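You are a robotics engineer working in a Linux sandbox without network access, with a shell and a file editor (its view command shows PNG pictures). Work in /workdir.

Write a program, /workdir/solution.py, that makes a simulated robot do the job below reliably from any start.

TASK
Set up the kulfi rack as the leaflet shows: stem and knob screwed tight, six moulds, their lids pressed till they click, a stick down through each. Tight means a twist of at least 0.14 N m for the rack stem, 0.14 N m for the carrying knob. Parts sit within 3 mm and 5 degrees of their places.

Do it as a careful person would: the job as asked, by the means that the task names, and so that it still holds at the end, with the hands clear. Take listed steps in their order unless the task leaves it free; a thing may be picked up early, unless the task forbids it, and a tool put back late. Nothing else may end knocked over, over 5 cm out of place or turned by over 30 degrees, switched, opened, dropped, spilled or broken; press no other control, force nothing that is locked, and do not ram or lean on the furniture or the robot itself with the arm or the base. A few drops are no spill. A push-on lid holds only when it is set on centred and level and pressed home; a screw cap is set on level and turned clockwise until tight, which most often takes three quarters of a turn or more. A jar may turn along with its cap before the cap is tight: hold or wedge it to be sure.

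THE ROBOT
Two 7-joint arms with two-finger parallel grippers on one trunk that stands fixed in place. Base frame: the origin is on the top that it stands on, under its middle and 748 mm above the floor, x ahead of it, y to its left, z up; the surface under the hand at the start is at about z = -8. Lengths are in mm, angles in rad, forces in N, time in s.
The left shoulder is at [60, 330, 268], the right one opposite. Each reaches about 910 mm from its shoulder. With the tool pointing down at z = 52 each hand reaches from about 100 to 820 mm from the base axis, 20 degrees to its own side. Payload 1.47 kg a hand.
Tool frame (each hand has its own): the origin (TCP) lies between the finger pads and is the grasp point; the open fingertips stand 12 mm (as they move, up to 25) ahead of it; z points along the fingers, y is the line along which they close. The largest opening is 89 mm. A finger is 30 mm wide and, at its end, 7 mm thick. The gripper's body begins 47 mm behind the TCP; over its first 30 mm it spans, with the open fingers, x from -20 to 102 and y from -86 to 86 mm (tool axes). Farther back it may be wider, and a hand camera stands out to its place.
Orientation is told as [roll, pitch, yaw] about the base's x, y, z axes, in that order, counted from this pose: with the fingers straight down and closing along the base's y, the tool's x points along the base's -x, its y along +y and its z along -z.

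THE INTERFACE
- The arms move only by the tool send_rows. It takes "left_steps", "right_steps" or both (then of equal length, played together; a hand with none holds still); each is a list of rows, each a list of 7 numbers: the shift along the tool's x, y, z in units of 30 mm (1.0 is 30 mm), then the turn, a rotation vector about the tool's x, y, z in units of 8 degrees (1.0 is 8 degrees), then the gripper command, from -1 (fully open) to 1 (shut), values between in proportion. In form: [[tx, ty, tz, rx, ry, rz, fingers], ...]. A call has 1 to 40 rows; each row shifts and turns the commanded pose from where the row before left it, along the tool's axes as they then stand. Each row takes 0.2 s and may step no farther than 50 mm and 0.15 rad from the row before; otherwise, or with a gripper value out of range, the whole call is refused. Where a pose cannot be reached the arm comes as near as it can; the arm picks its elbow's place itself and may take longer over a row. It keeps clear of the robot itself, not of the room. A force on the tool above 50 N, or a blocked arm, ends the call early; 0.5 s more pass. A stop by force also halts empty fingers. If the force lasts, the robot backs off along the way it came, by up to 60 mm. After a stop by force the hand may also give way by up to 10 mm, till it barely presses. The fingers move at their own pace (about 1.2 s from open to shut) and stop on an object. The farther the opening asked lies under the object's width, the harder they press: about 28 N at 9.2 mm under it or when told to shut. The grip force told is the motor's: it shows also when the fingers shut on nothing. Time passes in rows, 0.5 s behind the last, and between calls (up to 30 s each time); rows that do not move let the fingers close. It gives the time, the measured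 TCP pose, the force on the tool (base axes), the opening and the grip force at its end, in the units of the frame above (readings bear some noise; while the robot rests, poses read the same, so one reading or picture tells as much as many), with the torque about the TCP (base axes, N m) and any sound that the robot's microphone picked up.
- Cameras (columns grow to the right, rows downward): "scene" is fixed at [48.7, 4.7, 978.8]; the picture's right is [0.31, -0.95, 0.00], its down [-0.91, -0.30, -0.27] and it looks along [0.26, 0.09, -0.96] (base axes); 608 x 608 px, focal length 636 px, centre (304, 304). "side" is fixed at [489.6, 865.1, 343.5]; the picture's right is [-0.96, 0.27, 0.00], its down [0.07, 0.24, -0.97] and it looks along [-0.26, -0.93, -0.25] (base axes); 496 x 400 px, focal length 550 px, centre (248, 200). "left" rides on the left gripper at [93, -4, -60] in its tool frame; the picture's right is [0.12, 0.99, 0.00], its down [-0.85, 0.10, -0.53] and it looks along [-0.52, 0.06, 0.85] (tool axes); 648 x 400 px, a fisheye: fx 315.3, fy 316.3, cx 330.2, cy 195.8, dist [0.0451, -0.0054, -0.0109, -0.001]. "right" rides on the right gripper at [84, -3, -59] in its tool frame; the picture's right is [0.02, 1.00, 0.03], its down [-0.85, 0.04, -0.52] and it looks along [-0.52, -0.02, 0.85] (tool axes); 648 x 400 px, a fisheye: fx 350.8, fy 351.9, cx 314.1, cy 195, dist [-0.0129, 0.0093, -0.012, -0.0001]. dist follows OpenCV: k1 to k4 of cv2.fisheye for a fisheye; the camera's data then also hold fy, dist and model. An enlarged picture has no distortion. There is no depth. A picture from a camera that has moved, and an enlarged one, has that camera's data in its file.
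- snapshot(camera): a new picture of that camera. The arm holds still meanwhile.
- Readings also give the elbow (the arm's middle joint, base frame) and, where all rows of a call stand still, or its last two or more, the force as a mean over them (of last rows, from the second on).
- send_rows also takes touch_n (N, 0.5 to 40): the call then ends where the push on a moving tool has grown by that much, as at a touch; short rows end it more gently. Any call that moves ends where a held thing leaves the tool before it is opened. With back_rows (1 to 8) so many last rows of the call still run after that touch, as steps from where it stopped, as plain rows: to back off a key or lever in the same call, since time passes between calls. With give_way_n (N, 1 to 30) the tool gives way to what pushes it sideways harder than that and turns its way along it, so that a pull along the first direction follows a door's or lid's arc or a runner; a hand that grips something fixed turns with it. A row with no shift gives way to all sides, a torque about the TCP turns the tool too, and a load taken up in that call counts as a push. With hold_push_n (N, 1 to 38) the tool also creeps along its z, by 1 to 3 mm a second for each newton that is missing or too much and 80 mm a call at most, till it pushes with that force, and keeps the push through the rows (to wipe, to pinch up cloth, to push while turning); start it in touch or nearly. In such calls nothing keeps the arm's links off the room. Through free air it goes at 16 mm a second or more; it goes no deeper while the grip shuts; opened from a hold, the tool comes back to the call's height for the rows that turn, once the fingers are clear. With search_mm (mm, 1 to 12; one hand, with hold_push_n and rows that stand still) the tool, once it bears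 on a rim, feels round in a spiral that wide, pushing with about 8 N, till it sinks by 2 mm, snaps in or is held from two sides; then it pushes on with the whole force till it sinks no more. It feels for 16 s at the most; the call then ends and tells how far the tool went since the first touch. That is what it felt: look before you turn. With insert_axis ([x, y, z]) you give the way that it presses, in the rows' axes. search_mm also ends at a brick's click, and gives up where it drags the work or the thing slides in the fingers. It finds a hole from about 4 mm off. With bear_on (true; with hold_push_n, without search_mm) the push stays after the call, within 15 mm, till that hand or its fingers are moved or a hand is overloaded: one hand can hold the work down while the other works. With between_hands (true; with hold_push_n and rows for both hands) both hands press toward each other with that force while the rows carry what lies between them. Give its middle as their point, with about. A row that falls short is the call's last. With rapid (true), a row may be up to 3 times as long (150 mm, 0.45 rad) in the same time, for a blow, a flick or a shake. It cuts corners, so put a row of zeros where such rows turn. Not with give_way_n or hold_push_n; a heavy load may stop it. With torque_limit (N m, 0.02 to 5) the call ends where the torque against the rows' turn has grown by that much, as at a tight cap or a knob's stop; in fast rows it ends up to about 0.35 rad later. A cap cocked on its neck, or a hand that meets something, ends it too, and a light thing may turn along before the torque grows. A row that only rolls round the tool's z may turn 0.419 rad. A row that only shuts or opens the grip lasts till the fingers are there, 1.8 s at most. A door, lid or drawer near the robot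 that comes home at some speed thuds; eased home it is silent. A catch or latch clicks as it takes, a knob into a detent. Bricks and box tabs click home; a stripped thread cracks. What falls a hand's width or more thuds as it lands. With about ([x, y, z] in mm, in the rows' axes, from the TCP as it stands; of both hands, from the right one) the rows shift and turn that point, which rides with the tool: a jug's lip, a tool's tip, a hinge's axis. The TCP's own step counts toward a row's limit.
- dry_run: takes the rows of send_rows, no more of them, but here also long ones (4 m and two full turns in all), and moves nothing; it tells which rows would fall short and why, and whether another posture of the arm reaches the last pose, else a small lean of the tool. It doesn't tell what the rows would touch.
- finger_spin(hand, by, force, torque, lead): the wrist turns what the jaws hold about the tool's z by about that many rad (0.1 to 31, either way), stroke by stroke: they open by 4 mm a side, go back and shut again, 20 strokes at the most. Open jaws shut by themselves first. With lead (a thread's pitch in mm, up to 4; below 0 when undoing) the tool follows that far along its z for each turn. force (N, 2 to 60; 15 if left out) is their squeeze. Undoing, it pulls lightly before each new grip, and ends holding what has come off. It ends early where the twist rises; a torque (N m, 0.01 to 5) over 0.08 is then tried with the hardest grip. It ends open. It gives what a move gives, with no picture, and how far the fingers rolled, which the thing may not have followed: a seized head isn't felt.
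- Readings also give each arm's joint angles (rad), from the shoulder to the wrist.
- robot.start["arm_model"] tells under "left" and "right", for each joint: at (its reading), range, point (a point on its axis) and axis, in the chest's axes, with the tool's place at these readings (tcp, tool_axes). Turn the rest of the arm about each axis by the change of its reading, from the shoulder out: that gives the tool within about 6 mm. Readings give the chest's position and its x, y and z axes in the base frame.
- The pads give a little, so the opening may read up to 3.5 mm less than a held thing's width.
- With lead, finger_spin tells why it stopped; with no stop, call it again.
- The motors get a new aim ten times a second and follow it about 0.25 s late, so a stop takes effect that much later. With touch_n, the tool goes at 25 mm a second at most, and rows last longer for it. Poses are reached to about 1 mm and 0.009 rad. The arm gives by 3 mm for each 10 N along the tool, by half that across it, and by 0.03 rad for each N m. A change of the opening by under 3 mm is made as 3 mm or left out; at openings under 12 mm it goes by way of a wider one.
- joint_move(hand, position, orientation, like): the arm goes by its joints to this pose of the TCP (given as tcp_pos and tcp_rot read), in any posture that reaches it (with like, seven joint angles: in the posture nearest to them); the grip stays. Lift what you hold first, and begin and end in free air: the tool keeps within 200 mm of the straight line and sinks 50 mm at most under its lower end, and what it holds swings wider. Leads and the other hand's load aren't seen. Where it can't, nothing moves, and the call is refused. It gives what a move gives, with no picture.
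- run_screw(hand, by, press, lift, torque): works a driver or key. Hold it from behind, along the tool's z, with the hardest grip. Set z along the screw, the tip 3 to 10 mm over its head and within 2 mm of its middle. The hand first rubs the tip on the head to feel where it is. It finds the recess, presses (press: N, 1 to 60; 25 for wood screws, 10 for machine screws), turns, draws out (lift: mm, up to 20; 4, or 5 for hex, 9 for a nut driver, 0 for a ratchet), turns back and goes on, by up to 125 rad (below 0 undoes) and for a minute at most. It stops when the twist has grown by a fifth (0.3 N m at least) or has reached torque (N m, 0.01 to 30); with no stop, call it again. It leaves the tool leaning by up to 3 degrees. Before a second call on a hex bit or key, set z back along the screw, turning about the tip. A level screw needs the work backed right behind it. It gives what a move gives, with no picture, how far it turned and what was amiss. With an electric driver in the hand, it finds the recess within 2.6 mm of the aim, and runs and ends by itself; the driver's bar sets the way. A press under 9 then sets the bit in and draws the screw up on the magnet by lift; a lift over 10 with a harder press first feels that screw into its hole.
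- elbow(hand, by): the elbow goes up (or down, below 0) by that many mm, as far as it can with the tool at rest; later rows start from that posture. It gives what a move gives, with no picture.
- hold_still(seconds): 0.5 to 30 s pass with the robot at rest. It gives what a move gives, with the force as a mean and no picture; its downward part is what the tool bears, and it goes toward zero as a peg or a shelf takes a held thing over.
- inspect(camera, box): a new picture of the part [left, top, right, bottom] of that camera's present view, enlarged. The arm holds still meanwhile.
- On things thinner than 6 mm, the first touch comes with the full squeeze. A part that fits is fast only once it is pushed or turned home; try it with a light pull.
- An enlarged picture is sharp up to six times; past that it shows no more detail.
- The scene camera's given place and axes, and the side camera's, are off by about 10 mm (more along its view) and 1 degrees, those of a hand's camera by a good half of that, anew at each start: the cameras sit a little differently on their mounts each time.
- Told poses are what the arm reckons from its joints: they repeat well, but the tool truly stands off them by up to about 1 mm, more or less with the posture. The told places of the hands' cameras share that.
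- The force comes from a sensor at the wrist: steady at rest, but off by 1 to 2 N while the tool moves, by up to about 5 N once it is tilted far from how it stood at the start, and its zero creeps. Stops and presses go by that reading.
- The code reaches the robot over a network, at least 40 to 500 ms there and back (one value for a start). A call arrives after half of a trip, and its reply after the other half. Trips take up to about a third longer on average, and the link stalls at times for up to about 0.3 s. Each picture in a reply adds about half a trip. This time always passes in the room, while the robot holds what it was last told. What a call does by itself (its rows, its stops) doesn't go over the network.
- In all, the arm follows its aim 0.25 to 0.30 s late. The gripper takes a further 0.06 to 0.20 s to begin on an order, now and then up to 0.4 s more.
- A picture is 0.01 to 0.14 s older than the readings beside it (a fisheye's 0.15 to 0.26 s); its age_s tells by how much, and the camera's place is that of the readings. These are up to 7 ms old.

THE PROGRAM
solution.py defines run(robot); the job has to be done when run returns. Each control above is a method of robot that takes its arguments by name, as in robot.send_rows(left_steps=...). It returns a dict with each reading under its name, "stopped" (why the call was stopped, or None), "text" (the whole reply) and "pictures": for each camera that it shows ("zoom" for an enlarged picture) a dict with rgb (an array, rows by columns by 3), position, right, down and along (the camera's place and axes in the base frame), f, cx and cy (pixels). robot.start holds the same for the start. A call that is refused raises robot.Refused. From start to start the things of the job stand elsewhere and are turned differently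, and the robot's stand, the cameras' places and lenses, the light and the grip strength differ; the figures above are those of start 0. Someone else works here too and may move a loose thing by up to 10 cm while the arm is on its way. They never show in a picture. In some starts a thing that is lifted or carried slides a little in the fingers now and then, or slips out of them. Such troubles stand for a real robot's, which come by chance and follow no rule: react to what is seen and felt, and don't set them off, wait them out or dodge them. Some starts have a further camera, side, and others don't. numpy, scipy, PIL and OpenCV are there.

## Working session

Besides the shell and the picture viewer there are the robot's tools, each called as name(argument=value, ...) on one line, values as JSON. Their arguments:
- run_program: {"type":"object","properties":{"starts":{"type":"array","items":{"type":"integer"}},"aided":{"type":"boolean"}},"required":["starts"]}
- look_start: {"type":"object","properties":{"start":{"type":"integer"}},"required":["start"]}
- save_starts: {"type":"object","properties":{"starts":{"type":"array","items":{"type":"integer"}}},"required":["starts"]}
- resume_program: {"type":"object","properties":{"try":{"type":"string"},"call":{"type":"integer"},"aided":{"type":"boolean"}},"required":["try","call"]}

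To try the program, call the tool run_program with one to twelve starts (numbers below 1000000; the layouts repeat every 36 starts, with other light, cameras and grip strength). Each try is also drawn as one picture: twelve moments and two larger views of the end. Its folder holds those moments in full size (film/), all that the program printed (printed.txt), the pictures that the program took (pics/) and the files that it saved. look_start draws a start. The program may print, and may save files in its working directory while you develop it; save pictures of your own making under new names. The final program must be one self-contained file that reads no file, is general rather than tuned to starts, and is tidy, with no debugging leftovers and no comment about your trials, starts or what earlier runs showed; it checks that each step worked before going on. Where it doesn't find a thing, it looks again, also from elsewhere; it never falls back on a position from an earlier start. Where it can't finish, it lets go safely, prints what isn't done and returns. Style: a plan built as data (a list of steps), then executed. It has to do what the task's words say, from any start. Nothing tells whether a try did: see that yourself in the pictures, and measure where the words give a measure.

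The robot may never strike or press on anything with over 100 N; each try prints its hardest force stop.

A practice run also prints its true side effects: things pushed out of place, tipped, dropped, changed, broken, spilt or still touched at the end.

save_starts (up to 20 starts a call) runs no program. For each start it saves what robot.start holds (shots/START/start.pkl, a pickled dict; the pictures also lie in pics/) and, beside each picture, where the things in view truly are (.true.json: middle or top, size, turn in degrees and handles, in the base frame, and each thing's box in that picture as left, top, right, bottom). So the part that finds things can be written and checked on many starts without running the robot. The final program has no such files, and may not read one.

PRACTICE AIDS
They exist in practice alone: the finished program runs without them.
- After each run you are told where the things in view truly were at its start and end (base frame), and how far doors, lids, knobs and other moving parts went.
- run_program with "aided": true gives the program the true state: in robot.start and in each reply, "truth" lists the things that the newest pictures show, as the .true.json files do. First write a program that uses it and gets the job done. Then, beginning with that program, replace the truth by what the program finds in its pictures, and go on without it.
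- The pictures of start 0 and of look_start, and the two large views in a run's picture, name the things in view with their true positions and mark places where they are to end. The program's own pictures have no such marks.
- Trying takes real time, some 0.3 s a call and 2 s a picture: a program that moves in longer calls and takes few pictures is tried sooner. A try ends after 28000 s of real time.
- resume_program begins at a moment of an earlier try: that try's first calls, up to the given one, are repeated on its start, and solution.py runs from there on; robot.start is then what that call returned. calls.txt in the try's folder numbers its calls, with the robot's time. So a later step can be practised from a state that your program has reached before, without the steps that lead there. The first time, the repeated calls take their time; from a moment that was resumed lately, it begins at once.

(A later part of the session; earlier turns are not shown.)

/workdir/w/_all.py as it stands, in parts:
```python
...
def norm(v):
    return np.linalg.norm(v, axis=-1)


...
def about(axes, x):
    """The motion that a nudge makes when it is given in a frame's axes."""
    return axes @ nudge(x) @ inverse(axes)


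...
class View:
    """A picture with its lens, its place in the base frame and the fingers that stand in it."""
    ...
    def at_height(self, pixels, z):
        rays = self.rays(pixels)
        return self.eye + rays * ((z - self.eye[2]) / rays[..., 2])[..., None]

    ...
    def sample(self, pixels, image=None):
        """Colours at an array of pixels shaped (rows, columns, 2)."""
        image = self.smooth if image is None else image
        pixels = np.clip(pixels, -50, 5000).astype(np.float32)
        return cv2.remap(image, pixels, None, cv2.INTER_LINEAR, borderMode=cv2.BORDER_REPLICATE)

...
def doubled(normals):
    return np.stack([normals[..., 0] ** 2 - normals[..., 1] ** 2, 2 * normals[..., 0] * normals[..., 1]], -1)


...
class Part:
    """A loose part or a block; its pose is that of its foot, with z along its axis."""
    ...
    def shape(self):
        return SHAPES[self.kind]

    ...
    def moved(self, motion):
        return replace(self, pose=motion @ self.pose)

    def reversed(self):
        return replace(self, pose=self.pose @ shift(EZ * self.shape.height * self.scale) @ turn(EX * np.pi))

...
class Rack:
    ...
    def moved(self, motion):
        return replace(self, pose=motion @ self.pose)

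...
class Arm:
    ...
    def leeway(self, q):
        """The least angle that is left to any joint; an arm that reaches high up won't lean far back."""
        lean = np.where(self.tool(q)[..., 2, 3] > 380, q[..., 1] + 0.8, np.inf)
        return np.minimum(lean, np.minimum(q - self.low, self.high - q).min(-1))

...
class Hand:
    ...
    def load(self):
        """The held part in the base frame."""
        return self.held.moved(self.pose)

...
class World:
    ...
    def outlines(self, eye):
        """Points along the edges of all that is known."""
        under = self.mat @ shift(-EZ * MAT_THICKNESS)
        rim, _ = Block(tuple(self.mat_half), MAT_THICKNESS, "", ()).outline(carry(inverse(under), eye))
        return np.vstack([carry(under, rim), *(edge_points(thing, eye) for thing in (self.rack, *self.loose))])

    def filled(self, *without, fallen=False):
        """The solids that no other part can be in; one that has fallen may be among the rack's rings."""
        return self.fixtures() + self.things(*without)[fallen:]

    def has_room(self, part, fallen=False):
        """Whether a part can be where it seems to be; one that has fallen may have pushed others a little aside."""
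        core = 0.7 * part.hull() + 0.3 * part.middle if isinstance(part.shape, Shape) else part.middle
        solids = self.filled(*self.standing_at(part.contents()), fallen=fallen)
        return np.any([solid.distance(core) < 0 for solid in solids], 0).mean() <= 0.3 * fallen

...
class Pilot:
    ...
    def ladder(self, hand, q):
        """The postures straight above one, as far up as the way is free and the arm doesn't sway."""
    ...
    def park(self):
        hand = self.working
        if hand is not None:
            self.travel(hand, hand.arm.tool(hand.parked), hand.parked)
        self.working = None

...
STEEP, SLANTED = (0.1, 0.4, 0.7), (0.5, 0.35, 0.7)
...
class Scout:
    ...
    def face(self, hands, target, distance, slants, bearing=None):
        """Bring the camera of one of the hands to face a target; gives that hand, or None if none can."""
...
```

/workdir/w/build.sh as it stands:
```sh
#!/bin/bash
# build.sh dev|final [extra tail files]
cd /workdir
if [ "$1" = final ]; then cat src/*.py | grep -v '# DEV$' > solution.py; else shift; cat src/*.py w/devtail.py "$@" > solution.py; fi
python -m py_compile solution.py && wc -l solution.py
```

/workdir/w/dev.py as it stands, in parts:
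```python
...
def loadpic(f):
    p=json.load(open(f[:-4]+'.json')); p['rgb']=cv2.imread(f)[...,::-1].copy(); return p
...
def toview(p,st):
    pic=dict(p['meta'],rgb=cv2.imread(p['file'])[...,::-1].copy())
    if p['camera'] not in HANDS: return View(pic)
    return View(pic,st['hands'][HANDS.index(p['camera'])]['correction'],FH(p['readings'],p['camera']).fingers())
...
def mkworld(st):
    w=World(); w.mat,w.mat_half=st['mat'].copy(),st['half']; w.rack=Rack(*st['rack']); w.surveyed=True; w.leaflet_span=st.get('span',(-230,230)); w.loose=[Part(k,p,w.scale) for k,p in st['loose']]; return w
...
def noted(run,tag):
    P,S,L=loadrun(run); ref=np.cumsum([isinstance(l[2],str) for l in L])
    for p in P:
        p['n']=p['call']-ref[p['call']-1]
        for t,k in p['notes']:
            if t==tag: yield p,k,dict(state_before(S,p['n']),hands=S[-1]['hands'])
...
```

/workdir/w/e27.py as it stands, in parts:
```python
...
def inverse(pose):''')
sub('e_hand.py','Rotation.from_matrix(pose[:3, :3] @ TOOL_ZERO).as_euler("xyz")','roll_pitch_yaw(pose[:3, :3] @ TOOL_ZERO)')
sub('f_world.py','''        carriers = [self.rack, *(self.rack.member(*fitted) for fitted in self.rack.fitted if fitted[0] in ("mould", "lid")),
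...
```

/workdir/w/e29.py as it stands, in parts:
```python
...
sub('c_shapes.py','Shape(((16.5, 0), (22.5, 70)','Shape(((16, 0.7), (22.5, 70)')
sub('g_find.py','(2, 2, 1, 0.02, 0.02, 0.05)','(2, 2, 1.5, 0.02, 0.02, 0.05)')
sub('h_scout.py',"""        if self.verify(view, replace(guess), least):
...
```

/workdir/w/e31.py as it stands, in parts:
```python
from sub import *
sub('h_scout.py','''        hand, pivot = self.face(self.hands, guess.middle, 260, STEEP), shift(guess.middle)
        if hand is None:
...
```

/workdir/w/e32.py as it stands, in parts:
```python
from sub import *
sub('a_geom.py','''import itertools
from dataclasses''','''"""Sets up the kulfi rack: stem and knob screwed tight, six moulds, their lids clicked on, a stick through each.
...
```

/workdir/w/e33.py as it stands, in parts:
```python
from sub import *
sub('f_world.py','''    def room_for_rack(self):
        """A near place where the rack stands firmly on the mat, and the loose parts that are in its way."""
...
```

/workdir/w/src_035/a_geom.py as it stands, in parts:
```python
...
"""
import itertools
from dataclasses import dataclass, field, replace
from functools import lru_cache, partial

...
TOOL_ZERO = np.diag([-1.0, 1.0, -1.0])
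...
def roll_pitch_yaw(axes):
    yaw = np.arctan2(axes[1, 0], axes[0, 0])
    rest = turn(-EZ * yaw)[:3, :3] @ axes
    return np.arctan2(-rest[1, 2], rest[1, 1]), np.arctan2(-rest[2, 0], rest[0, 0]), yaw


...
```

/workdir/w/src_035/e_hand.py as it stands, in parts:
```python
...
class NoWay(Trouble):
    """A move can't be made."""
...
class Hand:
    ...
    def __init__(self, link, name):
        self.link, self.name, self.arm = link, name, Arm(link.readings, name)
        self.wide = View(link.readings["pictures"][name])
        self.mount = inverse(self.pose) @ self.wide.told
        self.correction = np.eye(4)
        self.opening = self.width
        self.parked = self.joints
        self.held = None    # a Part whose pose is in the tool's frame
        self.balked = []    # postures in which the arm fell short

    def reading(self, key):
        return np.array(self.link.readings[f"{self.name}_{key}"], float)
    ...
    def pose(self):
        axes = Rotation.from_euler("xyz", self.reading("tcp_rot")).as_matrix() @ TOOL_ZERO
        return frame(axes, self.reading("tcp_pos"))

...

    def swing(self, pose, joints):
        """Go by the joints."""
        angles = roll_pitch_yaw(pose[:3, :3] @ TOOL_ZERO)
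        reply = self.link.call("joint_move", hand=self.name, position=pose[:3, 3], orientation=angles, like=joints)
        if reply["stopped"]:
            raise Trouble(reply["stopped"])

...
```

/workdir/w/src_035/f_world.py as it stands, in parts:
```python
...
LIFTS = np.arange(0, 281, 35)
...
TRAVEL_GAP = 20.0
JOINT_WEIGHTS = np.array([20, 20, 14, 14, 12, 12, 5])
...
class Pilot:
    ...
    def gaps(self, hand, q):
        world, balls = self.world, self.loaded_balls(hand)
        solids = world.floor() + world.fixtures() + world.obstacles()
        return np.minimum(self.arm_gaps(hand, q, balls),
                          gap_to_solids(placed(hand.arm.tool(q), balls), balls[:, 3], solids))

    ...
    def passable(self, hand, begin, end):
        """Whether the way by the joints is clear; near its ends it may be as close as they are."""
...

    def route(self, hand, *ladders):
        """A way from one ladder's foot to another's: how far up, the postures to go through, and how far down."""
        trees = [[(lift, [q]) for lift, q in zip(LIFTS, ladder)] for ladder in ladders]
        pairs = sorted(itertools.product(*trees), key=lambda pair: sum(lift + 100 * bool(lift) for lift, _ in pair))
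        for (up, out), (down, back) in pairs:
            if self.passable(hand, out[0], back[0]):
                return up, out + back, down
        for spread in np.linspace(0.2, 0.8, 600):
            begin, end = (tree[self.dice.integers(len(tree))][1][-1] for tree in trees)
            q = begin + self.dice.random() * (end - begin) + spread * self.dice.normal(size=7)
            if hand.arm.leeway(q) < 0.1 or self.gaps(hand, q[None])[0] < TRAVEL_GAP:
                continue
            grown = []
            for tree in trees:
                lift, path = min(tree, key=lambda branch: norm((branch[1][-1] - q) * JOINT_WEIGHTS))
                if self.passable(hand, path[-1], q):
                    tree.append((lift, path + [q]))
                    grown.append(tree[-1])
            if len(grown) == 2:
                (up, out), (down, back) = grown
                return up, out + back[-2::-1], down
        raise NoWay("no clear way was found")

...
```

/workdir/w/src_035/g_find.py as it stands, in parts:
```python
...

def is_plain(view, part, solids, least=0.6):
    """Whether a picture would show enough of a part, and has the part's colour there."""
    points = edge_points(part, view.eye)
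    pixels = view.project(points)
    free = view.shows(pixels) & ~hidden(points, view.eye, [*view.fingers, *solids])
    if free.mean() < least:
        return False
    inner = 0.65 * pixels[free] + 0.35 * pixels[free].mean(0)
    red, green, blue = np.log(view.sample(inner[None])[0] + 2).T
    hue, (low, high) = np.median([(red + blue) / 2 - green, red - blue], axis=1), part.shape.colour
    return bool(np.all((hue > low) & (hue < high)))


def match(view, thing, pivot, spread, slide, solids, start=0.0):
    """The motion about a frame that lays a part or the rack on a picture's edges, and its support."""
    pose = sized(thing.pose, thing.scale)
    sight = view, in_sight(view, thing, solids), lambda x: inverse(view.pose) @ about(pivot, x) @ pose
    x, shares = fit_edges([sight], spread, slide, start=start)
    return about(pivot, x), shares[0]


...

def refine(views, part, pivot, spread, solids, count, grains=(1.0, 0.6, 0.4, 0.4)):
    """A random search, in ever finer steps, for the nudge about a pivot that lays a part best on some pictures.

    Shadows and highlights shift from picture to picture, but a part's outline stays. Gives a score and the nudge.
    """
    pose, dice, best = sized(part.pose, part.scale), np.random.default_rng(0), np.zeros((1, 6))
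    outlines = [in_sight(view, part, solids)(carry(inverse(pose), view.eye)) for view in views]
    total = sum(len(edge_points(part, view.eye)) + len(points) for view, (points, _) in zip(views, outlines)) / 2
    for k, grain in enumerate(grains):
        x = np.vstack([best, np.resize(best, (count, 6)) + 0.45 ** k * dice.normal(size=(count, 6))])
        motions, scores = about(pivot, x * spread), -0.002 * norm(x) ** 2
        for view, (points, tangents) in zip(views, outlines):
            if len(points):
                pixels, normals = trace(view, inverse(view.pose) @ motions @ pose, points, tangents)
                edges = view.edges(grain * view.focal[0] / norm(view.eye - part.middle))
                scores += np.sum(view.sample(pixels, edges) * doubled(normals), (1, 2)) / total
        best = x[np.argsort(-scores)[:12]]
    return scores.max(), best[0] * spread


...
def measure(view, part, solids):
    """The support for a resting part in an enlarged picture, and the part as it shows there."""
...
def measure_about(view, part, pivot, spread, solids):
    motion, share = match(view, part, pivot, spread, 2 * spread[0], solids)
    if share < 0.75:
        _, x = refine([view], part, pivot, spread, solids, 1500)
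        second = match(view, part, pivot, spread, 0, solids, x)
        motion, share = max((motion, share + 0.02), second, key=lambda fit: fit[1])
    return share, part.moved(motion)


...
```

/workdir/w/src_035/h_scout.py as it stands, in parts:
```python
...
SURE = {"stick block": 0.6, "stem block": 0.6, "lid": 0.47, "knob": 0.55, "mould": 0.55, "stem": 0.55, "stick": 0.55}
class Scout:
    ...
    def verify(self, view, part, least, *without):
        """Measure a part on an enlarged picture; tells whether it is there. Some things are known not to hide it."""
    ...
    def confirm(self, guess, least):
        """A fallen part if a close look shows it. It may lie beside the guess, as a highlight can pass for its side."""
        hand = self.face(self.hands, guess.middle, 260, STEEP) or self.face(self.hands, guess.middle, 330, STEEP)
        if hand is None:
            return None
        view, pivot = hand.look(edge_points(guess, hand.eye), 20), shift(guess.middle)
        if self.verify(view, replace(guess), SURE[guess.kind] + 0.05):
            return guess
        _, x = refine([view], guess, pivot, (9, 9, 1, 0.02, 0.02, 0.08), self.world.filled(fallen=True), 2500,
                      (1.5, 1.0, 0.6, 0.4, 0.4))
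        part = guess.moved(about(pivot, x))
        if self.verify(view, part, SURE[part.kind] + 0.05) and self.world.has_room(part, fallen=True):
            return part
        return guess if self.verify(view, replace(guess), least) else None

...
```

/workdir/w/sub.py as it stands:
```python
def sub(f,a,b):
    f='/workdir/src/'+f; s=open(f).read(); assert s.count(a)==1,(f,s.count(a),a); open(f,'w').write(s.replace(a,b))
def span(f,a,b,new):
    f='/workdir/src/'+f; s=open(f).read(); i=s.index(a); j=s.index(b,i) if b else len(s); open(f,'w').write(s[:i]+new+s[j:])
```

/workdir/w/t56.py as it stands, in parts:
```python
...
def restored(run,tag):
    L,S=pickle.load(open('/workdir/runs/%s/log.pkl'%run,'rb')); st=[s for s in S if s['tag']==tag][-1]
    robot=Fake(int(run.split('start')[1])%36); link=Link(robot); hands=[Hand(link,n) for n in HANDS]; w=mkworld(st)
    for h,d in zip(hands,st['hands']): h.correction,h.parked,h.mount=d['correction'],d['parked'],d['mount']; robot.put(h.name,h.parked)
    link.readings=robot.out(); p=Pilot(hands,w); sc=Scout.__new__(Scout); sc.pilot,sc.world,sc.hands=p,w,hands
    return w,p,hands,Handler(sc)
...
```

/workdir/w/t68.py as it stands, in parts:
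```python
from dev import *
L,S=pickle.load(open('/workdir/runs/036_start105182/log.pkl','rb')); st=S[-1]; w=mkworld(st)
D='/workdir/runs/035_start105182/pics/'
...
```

```bash
cd /workdir/w && cat > e35.py <<'EOF'
from sub import *
sub('g_find.py','''def is_plain(view, part, solids, least=0.6):''','''def hues(view, outlines, inset):
    """Tint and warmth of a picture along some outlines, each drawn in by a share of its size."""
    colours = view.sample(outlines + inset * (outlines.mean(1, keepdims=True) - outlines))
    return np.log(colours + 2) @ [(0.5, 1), (-1, 0), (0.5, -1)]


def is_plain(view, part, solids, least=0.6):''')
span('g_find.py','    inner = 0.65 * pixels[free]','    return bool(np.all((hue','''    hue, (low, high) = np.median(hues(view, pixels[None, free], 0.35)[0], axis=0), part.shape.colour
''')
sub('g_find.py','count, grains=(1.0, 0.6, 0.4, 0.4)):','count, grains=(1.0, 0.6, 0.4, 0.4), shun_green=False):')
sub('g_find.py','''doubled(normals), (1, 2)) / total
''','''doubled(normals), (1, 2)) / total
                if shun_green:
                    scores += 2 * np.minimum(hues(view, pixels, 0.2)[..., 0] + 0.05, 0).mean(1)
''')
sub('g_find.py','''        second = match(view, part, pivot, spread, 0, solids, x)
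        motion, share = max((motion, share + 0.02), second, key=lambda fit: fit[1])
''','''        others = (match(view, part, pivot, spread, 0, solids, start) for start in (x, 0.0))
        motion, share = max((motion, share + 0.02), *others, key=lambda fit: fit[1])
''')
span('h_scout.py','        _, x = refine([view], guess, pivot','        return guess if self.verify','''        for shun_green in (True, False):
            _, x = refine([view], guess, pivot, (9, 9, 1, 0.02, 0.02, 0.08), self.world.filled(fallen=True), 2500,
                          (1.5, 1.0, 0.6, 0.4, 0.4), shun_green)
            part = guess.moved(about(pivot, x))
            if self.verify(view, part, SURE[part.kind] + 0.05) and self.world.has_room(part, fallen=True):
                return part
''')
EOF
python e35.py && cat > t72.py <<'EOF'
from dev import *
import time
H=int(sys.argv[1]); t0=time.time(); n=0
def old(view, part, pivot, spread, solids):
    motion, share = match(view, part, pivot, spread, 2 * spread[0], solids); z=None
    if share < 0.75:
        _, x = refine([view], part, pivot, spread, solids, 1500)
        second = match(view, part, pivot, spread, 0, solids, x)
        motion, share = max((motion, share + 0.02), second, key=lambda fit: fit[1])
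        z=match(view, part, pivot, spread, 0, solids)
    return share, part.moved(motion), z
measure_about=old
for run in [d.split('/')[-1] for d in sorted(glob.glob('/workdir/runs/030*')+glob.glob('/workdir/runs/028*'))][H::2]:
  for p,k,st in noted(run,'examine'):
    if k['share']>0.7 or time.time()-t0>540: continue
    w=mkworld(st); part=Part(k['part'][0],k['part'][1],w.scale); v=toview(p,st); n+=1
    sh,seen,z=measure(v,part,[])
    if z and z[1]>sh+0.05: print(run[9:],p['n'],part.kind,'tilt %.0f'%np.degrees(part.tilt),'rec %.2f old %.2f new %.2f'%(k['share'],sh,z[1]),'diff %.1f'%norm(part.moved(z[0]).top-seen.top),flush=True)
print(n)
EOF
export OMP_NUM_THREADS=1; (timeout 570 python t72.py 0 > o0.txt 2>&1 &) ; timeout 570 python t72.py 1 > o1.txt 2>&1; sleep 5; cat o0.txt o1.txt
```

```text
Traceback (most recent call last):
  File "/workdir/w/t72.py", line 17, in <module>
    sh,seen,z=measure(v,part,[])
    ^^^^^^^^^
ValueError: not enough values to unpack (expected 3, got 2)
Traceback (most recent call last):
  File "/workdir/w/t72.py", line 17, in <module>
    sh,seen,z=measure(v,part,[])
    ^^^^^^^^^
ValueError: not enough values to unpack (expected 3, got 2)
```

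```bash
cd /workdir/w && sed -i 's/^measure_about=old/import dev; dev.measure_about=old/' t72.py; export OMP_NUM_THREADS=1; (timeout 570 python t72.py 0 > o0.txt 2>&1 &) ; timeout 570 python t72.py 1 > o1.txt 2>&1; sleep 5; cat o0.txt o1.txt
```

```text
113 218 mould tilt 0 rec 0.66 old 0.66 new 0.81 diff 4.6
118 94 mould tilt 0 rec 0.67 old 0.67 new 0.87 diff 7.3
73
```

```bash
cd /workdir/w && cat o0.txt && cat > e36.py <<'EOF'
from sub import *
sub('a_geom.py','import itertools\n','import itertools\nfrom collections import deque\n')
sub('e_hand.py','''        self.balked = []    # postures in which the arm fell short
''','''        self.balked = []    # postures in which the arm fell short
        self.trail = deque(maxlen=40)   # postures from which it last went by the joints
''')
sub('e_hand.py','''        angles = roll_pitch_yaw(pose[:3, :3] @ TOOL_ZERO)
''','''        self.trail.append(self.joints)
        angles = roll_pitch_yaw(pose[:3, :3] @ TOOL_ZERO)
''')
span('f_world.py','    def route(self','    def swing(self','''    def stopovers(self, hand, trees):
        """Free postures at random between two trees of ways."""
        for spread in np.linspace(0.2, 0.8, 600):
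            begin, end = (tree[self.dice.integers(len(tree))][1][-1] for tree in trees)
            q = begin + self.dice.random() * (end - begin) + spread * self.dice.normal(size=7)
            if hand.arm.leeway(q) > 0.1 and self.gaps(hand, q[None])[0] > TRAVEL_GAP:
                yield q

    def grow(self, hand, tree, q, in_turn):
        """Join a posture to a tree's nearest way, or to its newest if the postures come in turn; gives the new way."""
        nearest = min(tree, key=lambda branch: norm((branch[1][-1] - q) * JOINT_WEIGHTS))
        for lift, path in [nearest] + in_turn * tree[-1:]:
            if self.passable(hand, path[-1], q):
                tree.append((lift, path + [q]))
                return tree[-1]
        return None

    def route(self, hand, *ladders):
        """A way from one ladder's foot to another's: how far up, the postures to go through, and how far down.

        Out of a corner, it leads back the way that the hand has come.
        """
        trees = [[(lift, [q]) for lift, q in zip(LIFTS, ladder)] for ladder in ladders]
        pairs = sorted(itertools.product(*trees), key=lambda pair: sum(lift + 100 * bool(lift) for lift, _ in pair))
        for (up, out), (down, back) in pairs:
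            if self.passable(hand, out[0], back[0]):
                return up, out + back, down
        for postures, in_turn in ((self.stopovers(hand, trees), False), (reversed(hand.trail), True)):
            for q in postures:
                grown = [self.grow(hand, tree, q, in_turn) for tree in trees]
                if all(grown):
                    (up, out), (down, back) = grown
                    return up, out + back[-2::-1], down
        raise NoWay("no clear way was found")

''')
EOF
python e36.py; cat tw.py | head -60; grep -n "joint_move" ../runs/035_start105182/calls.txt | tail -22 | cut -c1-260; tail -3 ../runs/035_start105182/calls.txt | cut -c1-200
```

```text
135
from fake import *
def truth_world(i):
    robot=Fake(i); link=Link(robot); hands=[Hand(link,n) for n in HANDS]
    scene=View(robot.start['pictures']['scene'])
    w=World(); w.mat,w.mat_half=find_mat(scene); T=truth(i)
    r=[t for t in T if t['name']=='mould rack'][0]; s=r['size'][0]/180
    stem=[t for t in T if t['name']=='rack stem']; sticks=[t for t in T if t['name']=='bamboo stick']
    z=(stem+sticks)[0]['foot_top_z'][0]-4*s
    rough=find_rack(scene,np.array(r['centre']),40)
    w.rack=Rack(shift((*r['centre'][:2],z))@turn(EZ*np.radians(r['yaw'])),s)
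    if rough is not None:
        d=w.rack.pose[:3,3]-rough.pose[:3,3]
        if norm(d[:2])<50: w.mat=shift(d)@w.mat
    w.mat[2,3]=z; w.surveyed=True
    if stem: w.add(Part('stem block',shift((*stem[0]['centre'][:2],z))@frame(w.mat[:3,:3]),s))
    if len(sticks)==6:
        P=np.array(sorted([t['centre'] for t in sticks],key=lambda c:c[1])); d=P[-1]-P[0]
        w.add(Part('stick block',shift((*P.mean(0)[:2],z))@turn(EZ*(np.arctan2(d[1],d[0])-np.pi/2)),s))
    else:
        for t in sticks: w.add(Part('stick',shift((*t['centre'][:2],z+4*s)),s))
    for k in ('mould','lid','knob'):
        for t in T:
            if t['name']==NAMES[k] and t['tilt']<30: w.add(Part(k,shift((*t['centre'][:2],t['centre'][2]-SHAPES[k].height*s/2)),s))
    p=Pilot(hands,w)
    for h in hands: p.choose_parking(h)
    return w,p,hands
FD=frame(np.diag([1.,-1,-1]))
def grasp(part,lean,dx=0):
    sh=part.shape
    return shift(EZ*sh.grip_height*part.scale)@turn(EY*lean)@FD@shift((dx,0,-(fingertip(sh.grip_width*part.scale)-sh.grip_depth)))
def approach(p,hand,part,grip,rise,spare):
    wd=part.shape.grip_width*part.scale
    return p.station(hand,part.pose@SPINS@grip,rise,hand.balls(wd,wd+spare),p.world.things(part))
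557:557 1125.8 s joint_move
558:558 1127.2 s joint_move
559:559 1129.6 s joint_move
561:561 1135.9 s joint_move
564:564 1142.7 s joint_move
565:565 1146.0 s joint_move
568:568 1150.2 s joint_move
571:571 1154.3 s joint_move
574:574 1189.2 s joint_move
576:576 1207.5 s joint_move
577:577 1209.0 s joint_move
578:578 1210.6 s joint_move
579:579 1212.2 s joint_move
580:580 1213.3 s joint_move
581:581 1214.8 s joint_move
582:582 1216.7 s joint_move
583:583 1218.0 s joint_move
584:584 1220.3 s joint_move
585:585 1222.4 s joint_move
586:586 1224.2 s joint_move
587:587 1225.9 s joint_move
588:588 1227.0 s joint_move
589 1228.7 s send_rows
590 1229.8 s hold_still
591 1229.9 s inspect
```

```bash
cd /workdir/w && ls ../runs/035_start105182/pics | sort -n | tail -2 && cat ../runs/035_start105182/pics/$(ls ../runs/035_start105182/pics | grep json | sort -n | tail -1) | tr -d '\n ' | cut -c1-400; echo; cat > t73.py <<'EOF'
from t56 import *
import time
H=int(sys.argv[1]); t0=time.time()
L,S=pickle.load(open('/workdir/runs/036_start105182/log.pkl','rb'))
w,p,hands,Hd=restored('036_start105182',S[-1]['tag']); sc=Hd.scout
f=sorted(glob.glob('/workdir/runs/035_start105182/pics/*.png'),key=lambda f:int(f.split('/')[-1].split('_')[0]))[-1]
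v=View(loadpic(f)); T=v.at_height(v.size/2,10); print('target',T,v.eye)
rng=np.random.default_rng(H); p.dice=np.random.default_rng(H+5)
while time.time()-t0<480:
    t=T+rng.normal(size=3)*(30,30,0); n0=[len(h.trail) for h in hands]
    for h in hands: h.trail.clear()
    t1=time.time(); h=sc.face(hands,t,260,STEEP) or sc.face(hands,t,330,STEEP)
    if not h: print(t,'no look %.0fs'%(time.time()-t1),flush=True); continue
    n=len(h.trail); keep=list(h.trail); h.trail.clear(); t1=time.time()
    try: p.route(h,p.ladder(h,h.joints),p.ladder(h,h.parked)); a='free'
    except NoWay: a='STUCK without trail'
    h.trail.extend(keep); t2=time.time()
    try: p.park(); b='parked in %d'%(len(h.trail)-n)
    except NoWay as e: b='STUCK %s'%e; h.link.robot.put(h.name,h.parked); h.link.readings=h.link.robot.out(); p.working=None
    print(t,h.name,n,a,b,'%.0fs %.0fs'%(t2-t1,time.time()-t2),flush=True)
EOF
export OMP_NUM_THREADS=1; (timeout 570 python t73.py 0 > o0.txt 2>&1 &) ; timeout 570 python t73.py 1 > o1.txt 2>&1; sleep 5; cat o0.txt o1.txt
```

```text
652_zoom.json
652_zoom.png
{"position":[-208.9,-288.6,198.7],"right":[-0.7672,0.6414,0.0048],"down":[0.4888,0.5798,0.6519],"along":[0.4153,0.5025,-0.7583],"f":1420.6,"cx":366.0,"cy":366.4,"age_s":0.175}

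target [-106.18 -175.37   10.  ] [-208.9 -288.6  198.7]
[-102.41 -179.33   10.  ] right 11 STUCK without trail parked in 10 5s 4s
[-103.04 -191.44   10.  ] no look 34s
[ -67.06 -146.96   10.  ] no look 36s
[-144.15 -194.07   10.  ] no look 33s
[-175.94 -181.93   10.  ] no look 38s
[-128.15 -191.7    10.  ] no look 36s
[ -93.84 -144.09   10.  ] right 6 STUCK without trail parked in 10 3s 3s
[ -65.19 -195.33   10.  ] right 5 STUCK without trail parked in 8 3s 3s
[ -79.08 -172.55   10.  ] no look 34s
[-133.84 -189.1    10.  ] no look 39s
[-136.47 -181.65   10.  ] no look 37s
[ -89.96 -168.93   10.  ] no look 29s
[-125.8  -179.26   10.  ] no look 32s
[ -61.38 -213.14   10.  ] no look 31s
[ -65.81 -151.93   10.  ] left 6 free parked in 5 1s 1s
[-115.6  -131.63   10.  ] no look 31s
target [-106.18 -175.37   10.  ] [-208.9 -288.6  198.7]
[ -95.82 -150.72   10.  ] right 8 STUCK without trail parked in 10 4s 4s
[-145.28 -148.21   10.  ] no look 36s
[-122.29 -157.94   10.  ] no look 37s
[ -97.36 -174.52   10.  ] no look 36s
[-128.28 -180.26   10.  ] no look 40s
[ -88.22 -174.18   10.  ] no look 38s
[-129.64 -183.09   10.  ] no look 36s
[-114.45 -136.55   10.  ] right 16 STUCK without trail parked in 11 3s 4s
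[-187.52 -232.04   10.  ] no look 40s
[-118.85 -168.96   10.  ] no look 37s
[ -42.65 -208.73   10.  ] right 9 STUCK without trail parked in 9 3s 3s
[ -44.9  -155.97   10.  ] left 5 free parked in 4 0s 0s
[-121.61 -224.81   10.  ] no look 32s
[-102.91 -212.19   10.  ] no look 29s
[-108.35 -203.71   10.  ] no look 33s
[-103.32 -174.3    10.  ] right 10 STUCK without trail parked in 8 3s 3s
[ -88.37 -148.63   10.  ] right 10 STUCK without trail parked in 10 3s 3s
```

```bash
cd /workdir && w/build.sh final && awk 'length>120{print FILENAME": "FNR}' solution.py; grep -n "DEV\|dev_\|print(\|truth" solution.py; python -m pyflakes solution.py 2>&1 | head; cp solution.py w/final_037.py; cp -r src w/src_037; python -c "print([n%36 for n in [248674, 943305, 513665, 864507, 437080, 232201, 393645, 759609, 969541, 262159, 572322, 52452]])"
```

```text
2309 solution.py
2299:                print(f"{name}: {trouble}")
2309:    print("Not done: " + "; ".join(name for name, *_ in to_do) if to_do else "The kulfi rack is set up.")
python3.13: No module named pyflakes
[22, 33, 17, 3, 4, 1, 21, 9, 25, 7, 30, 0]
```

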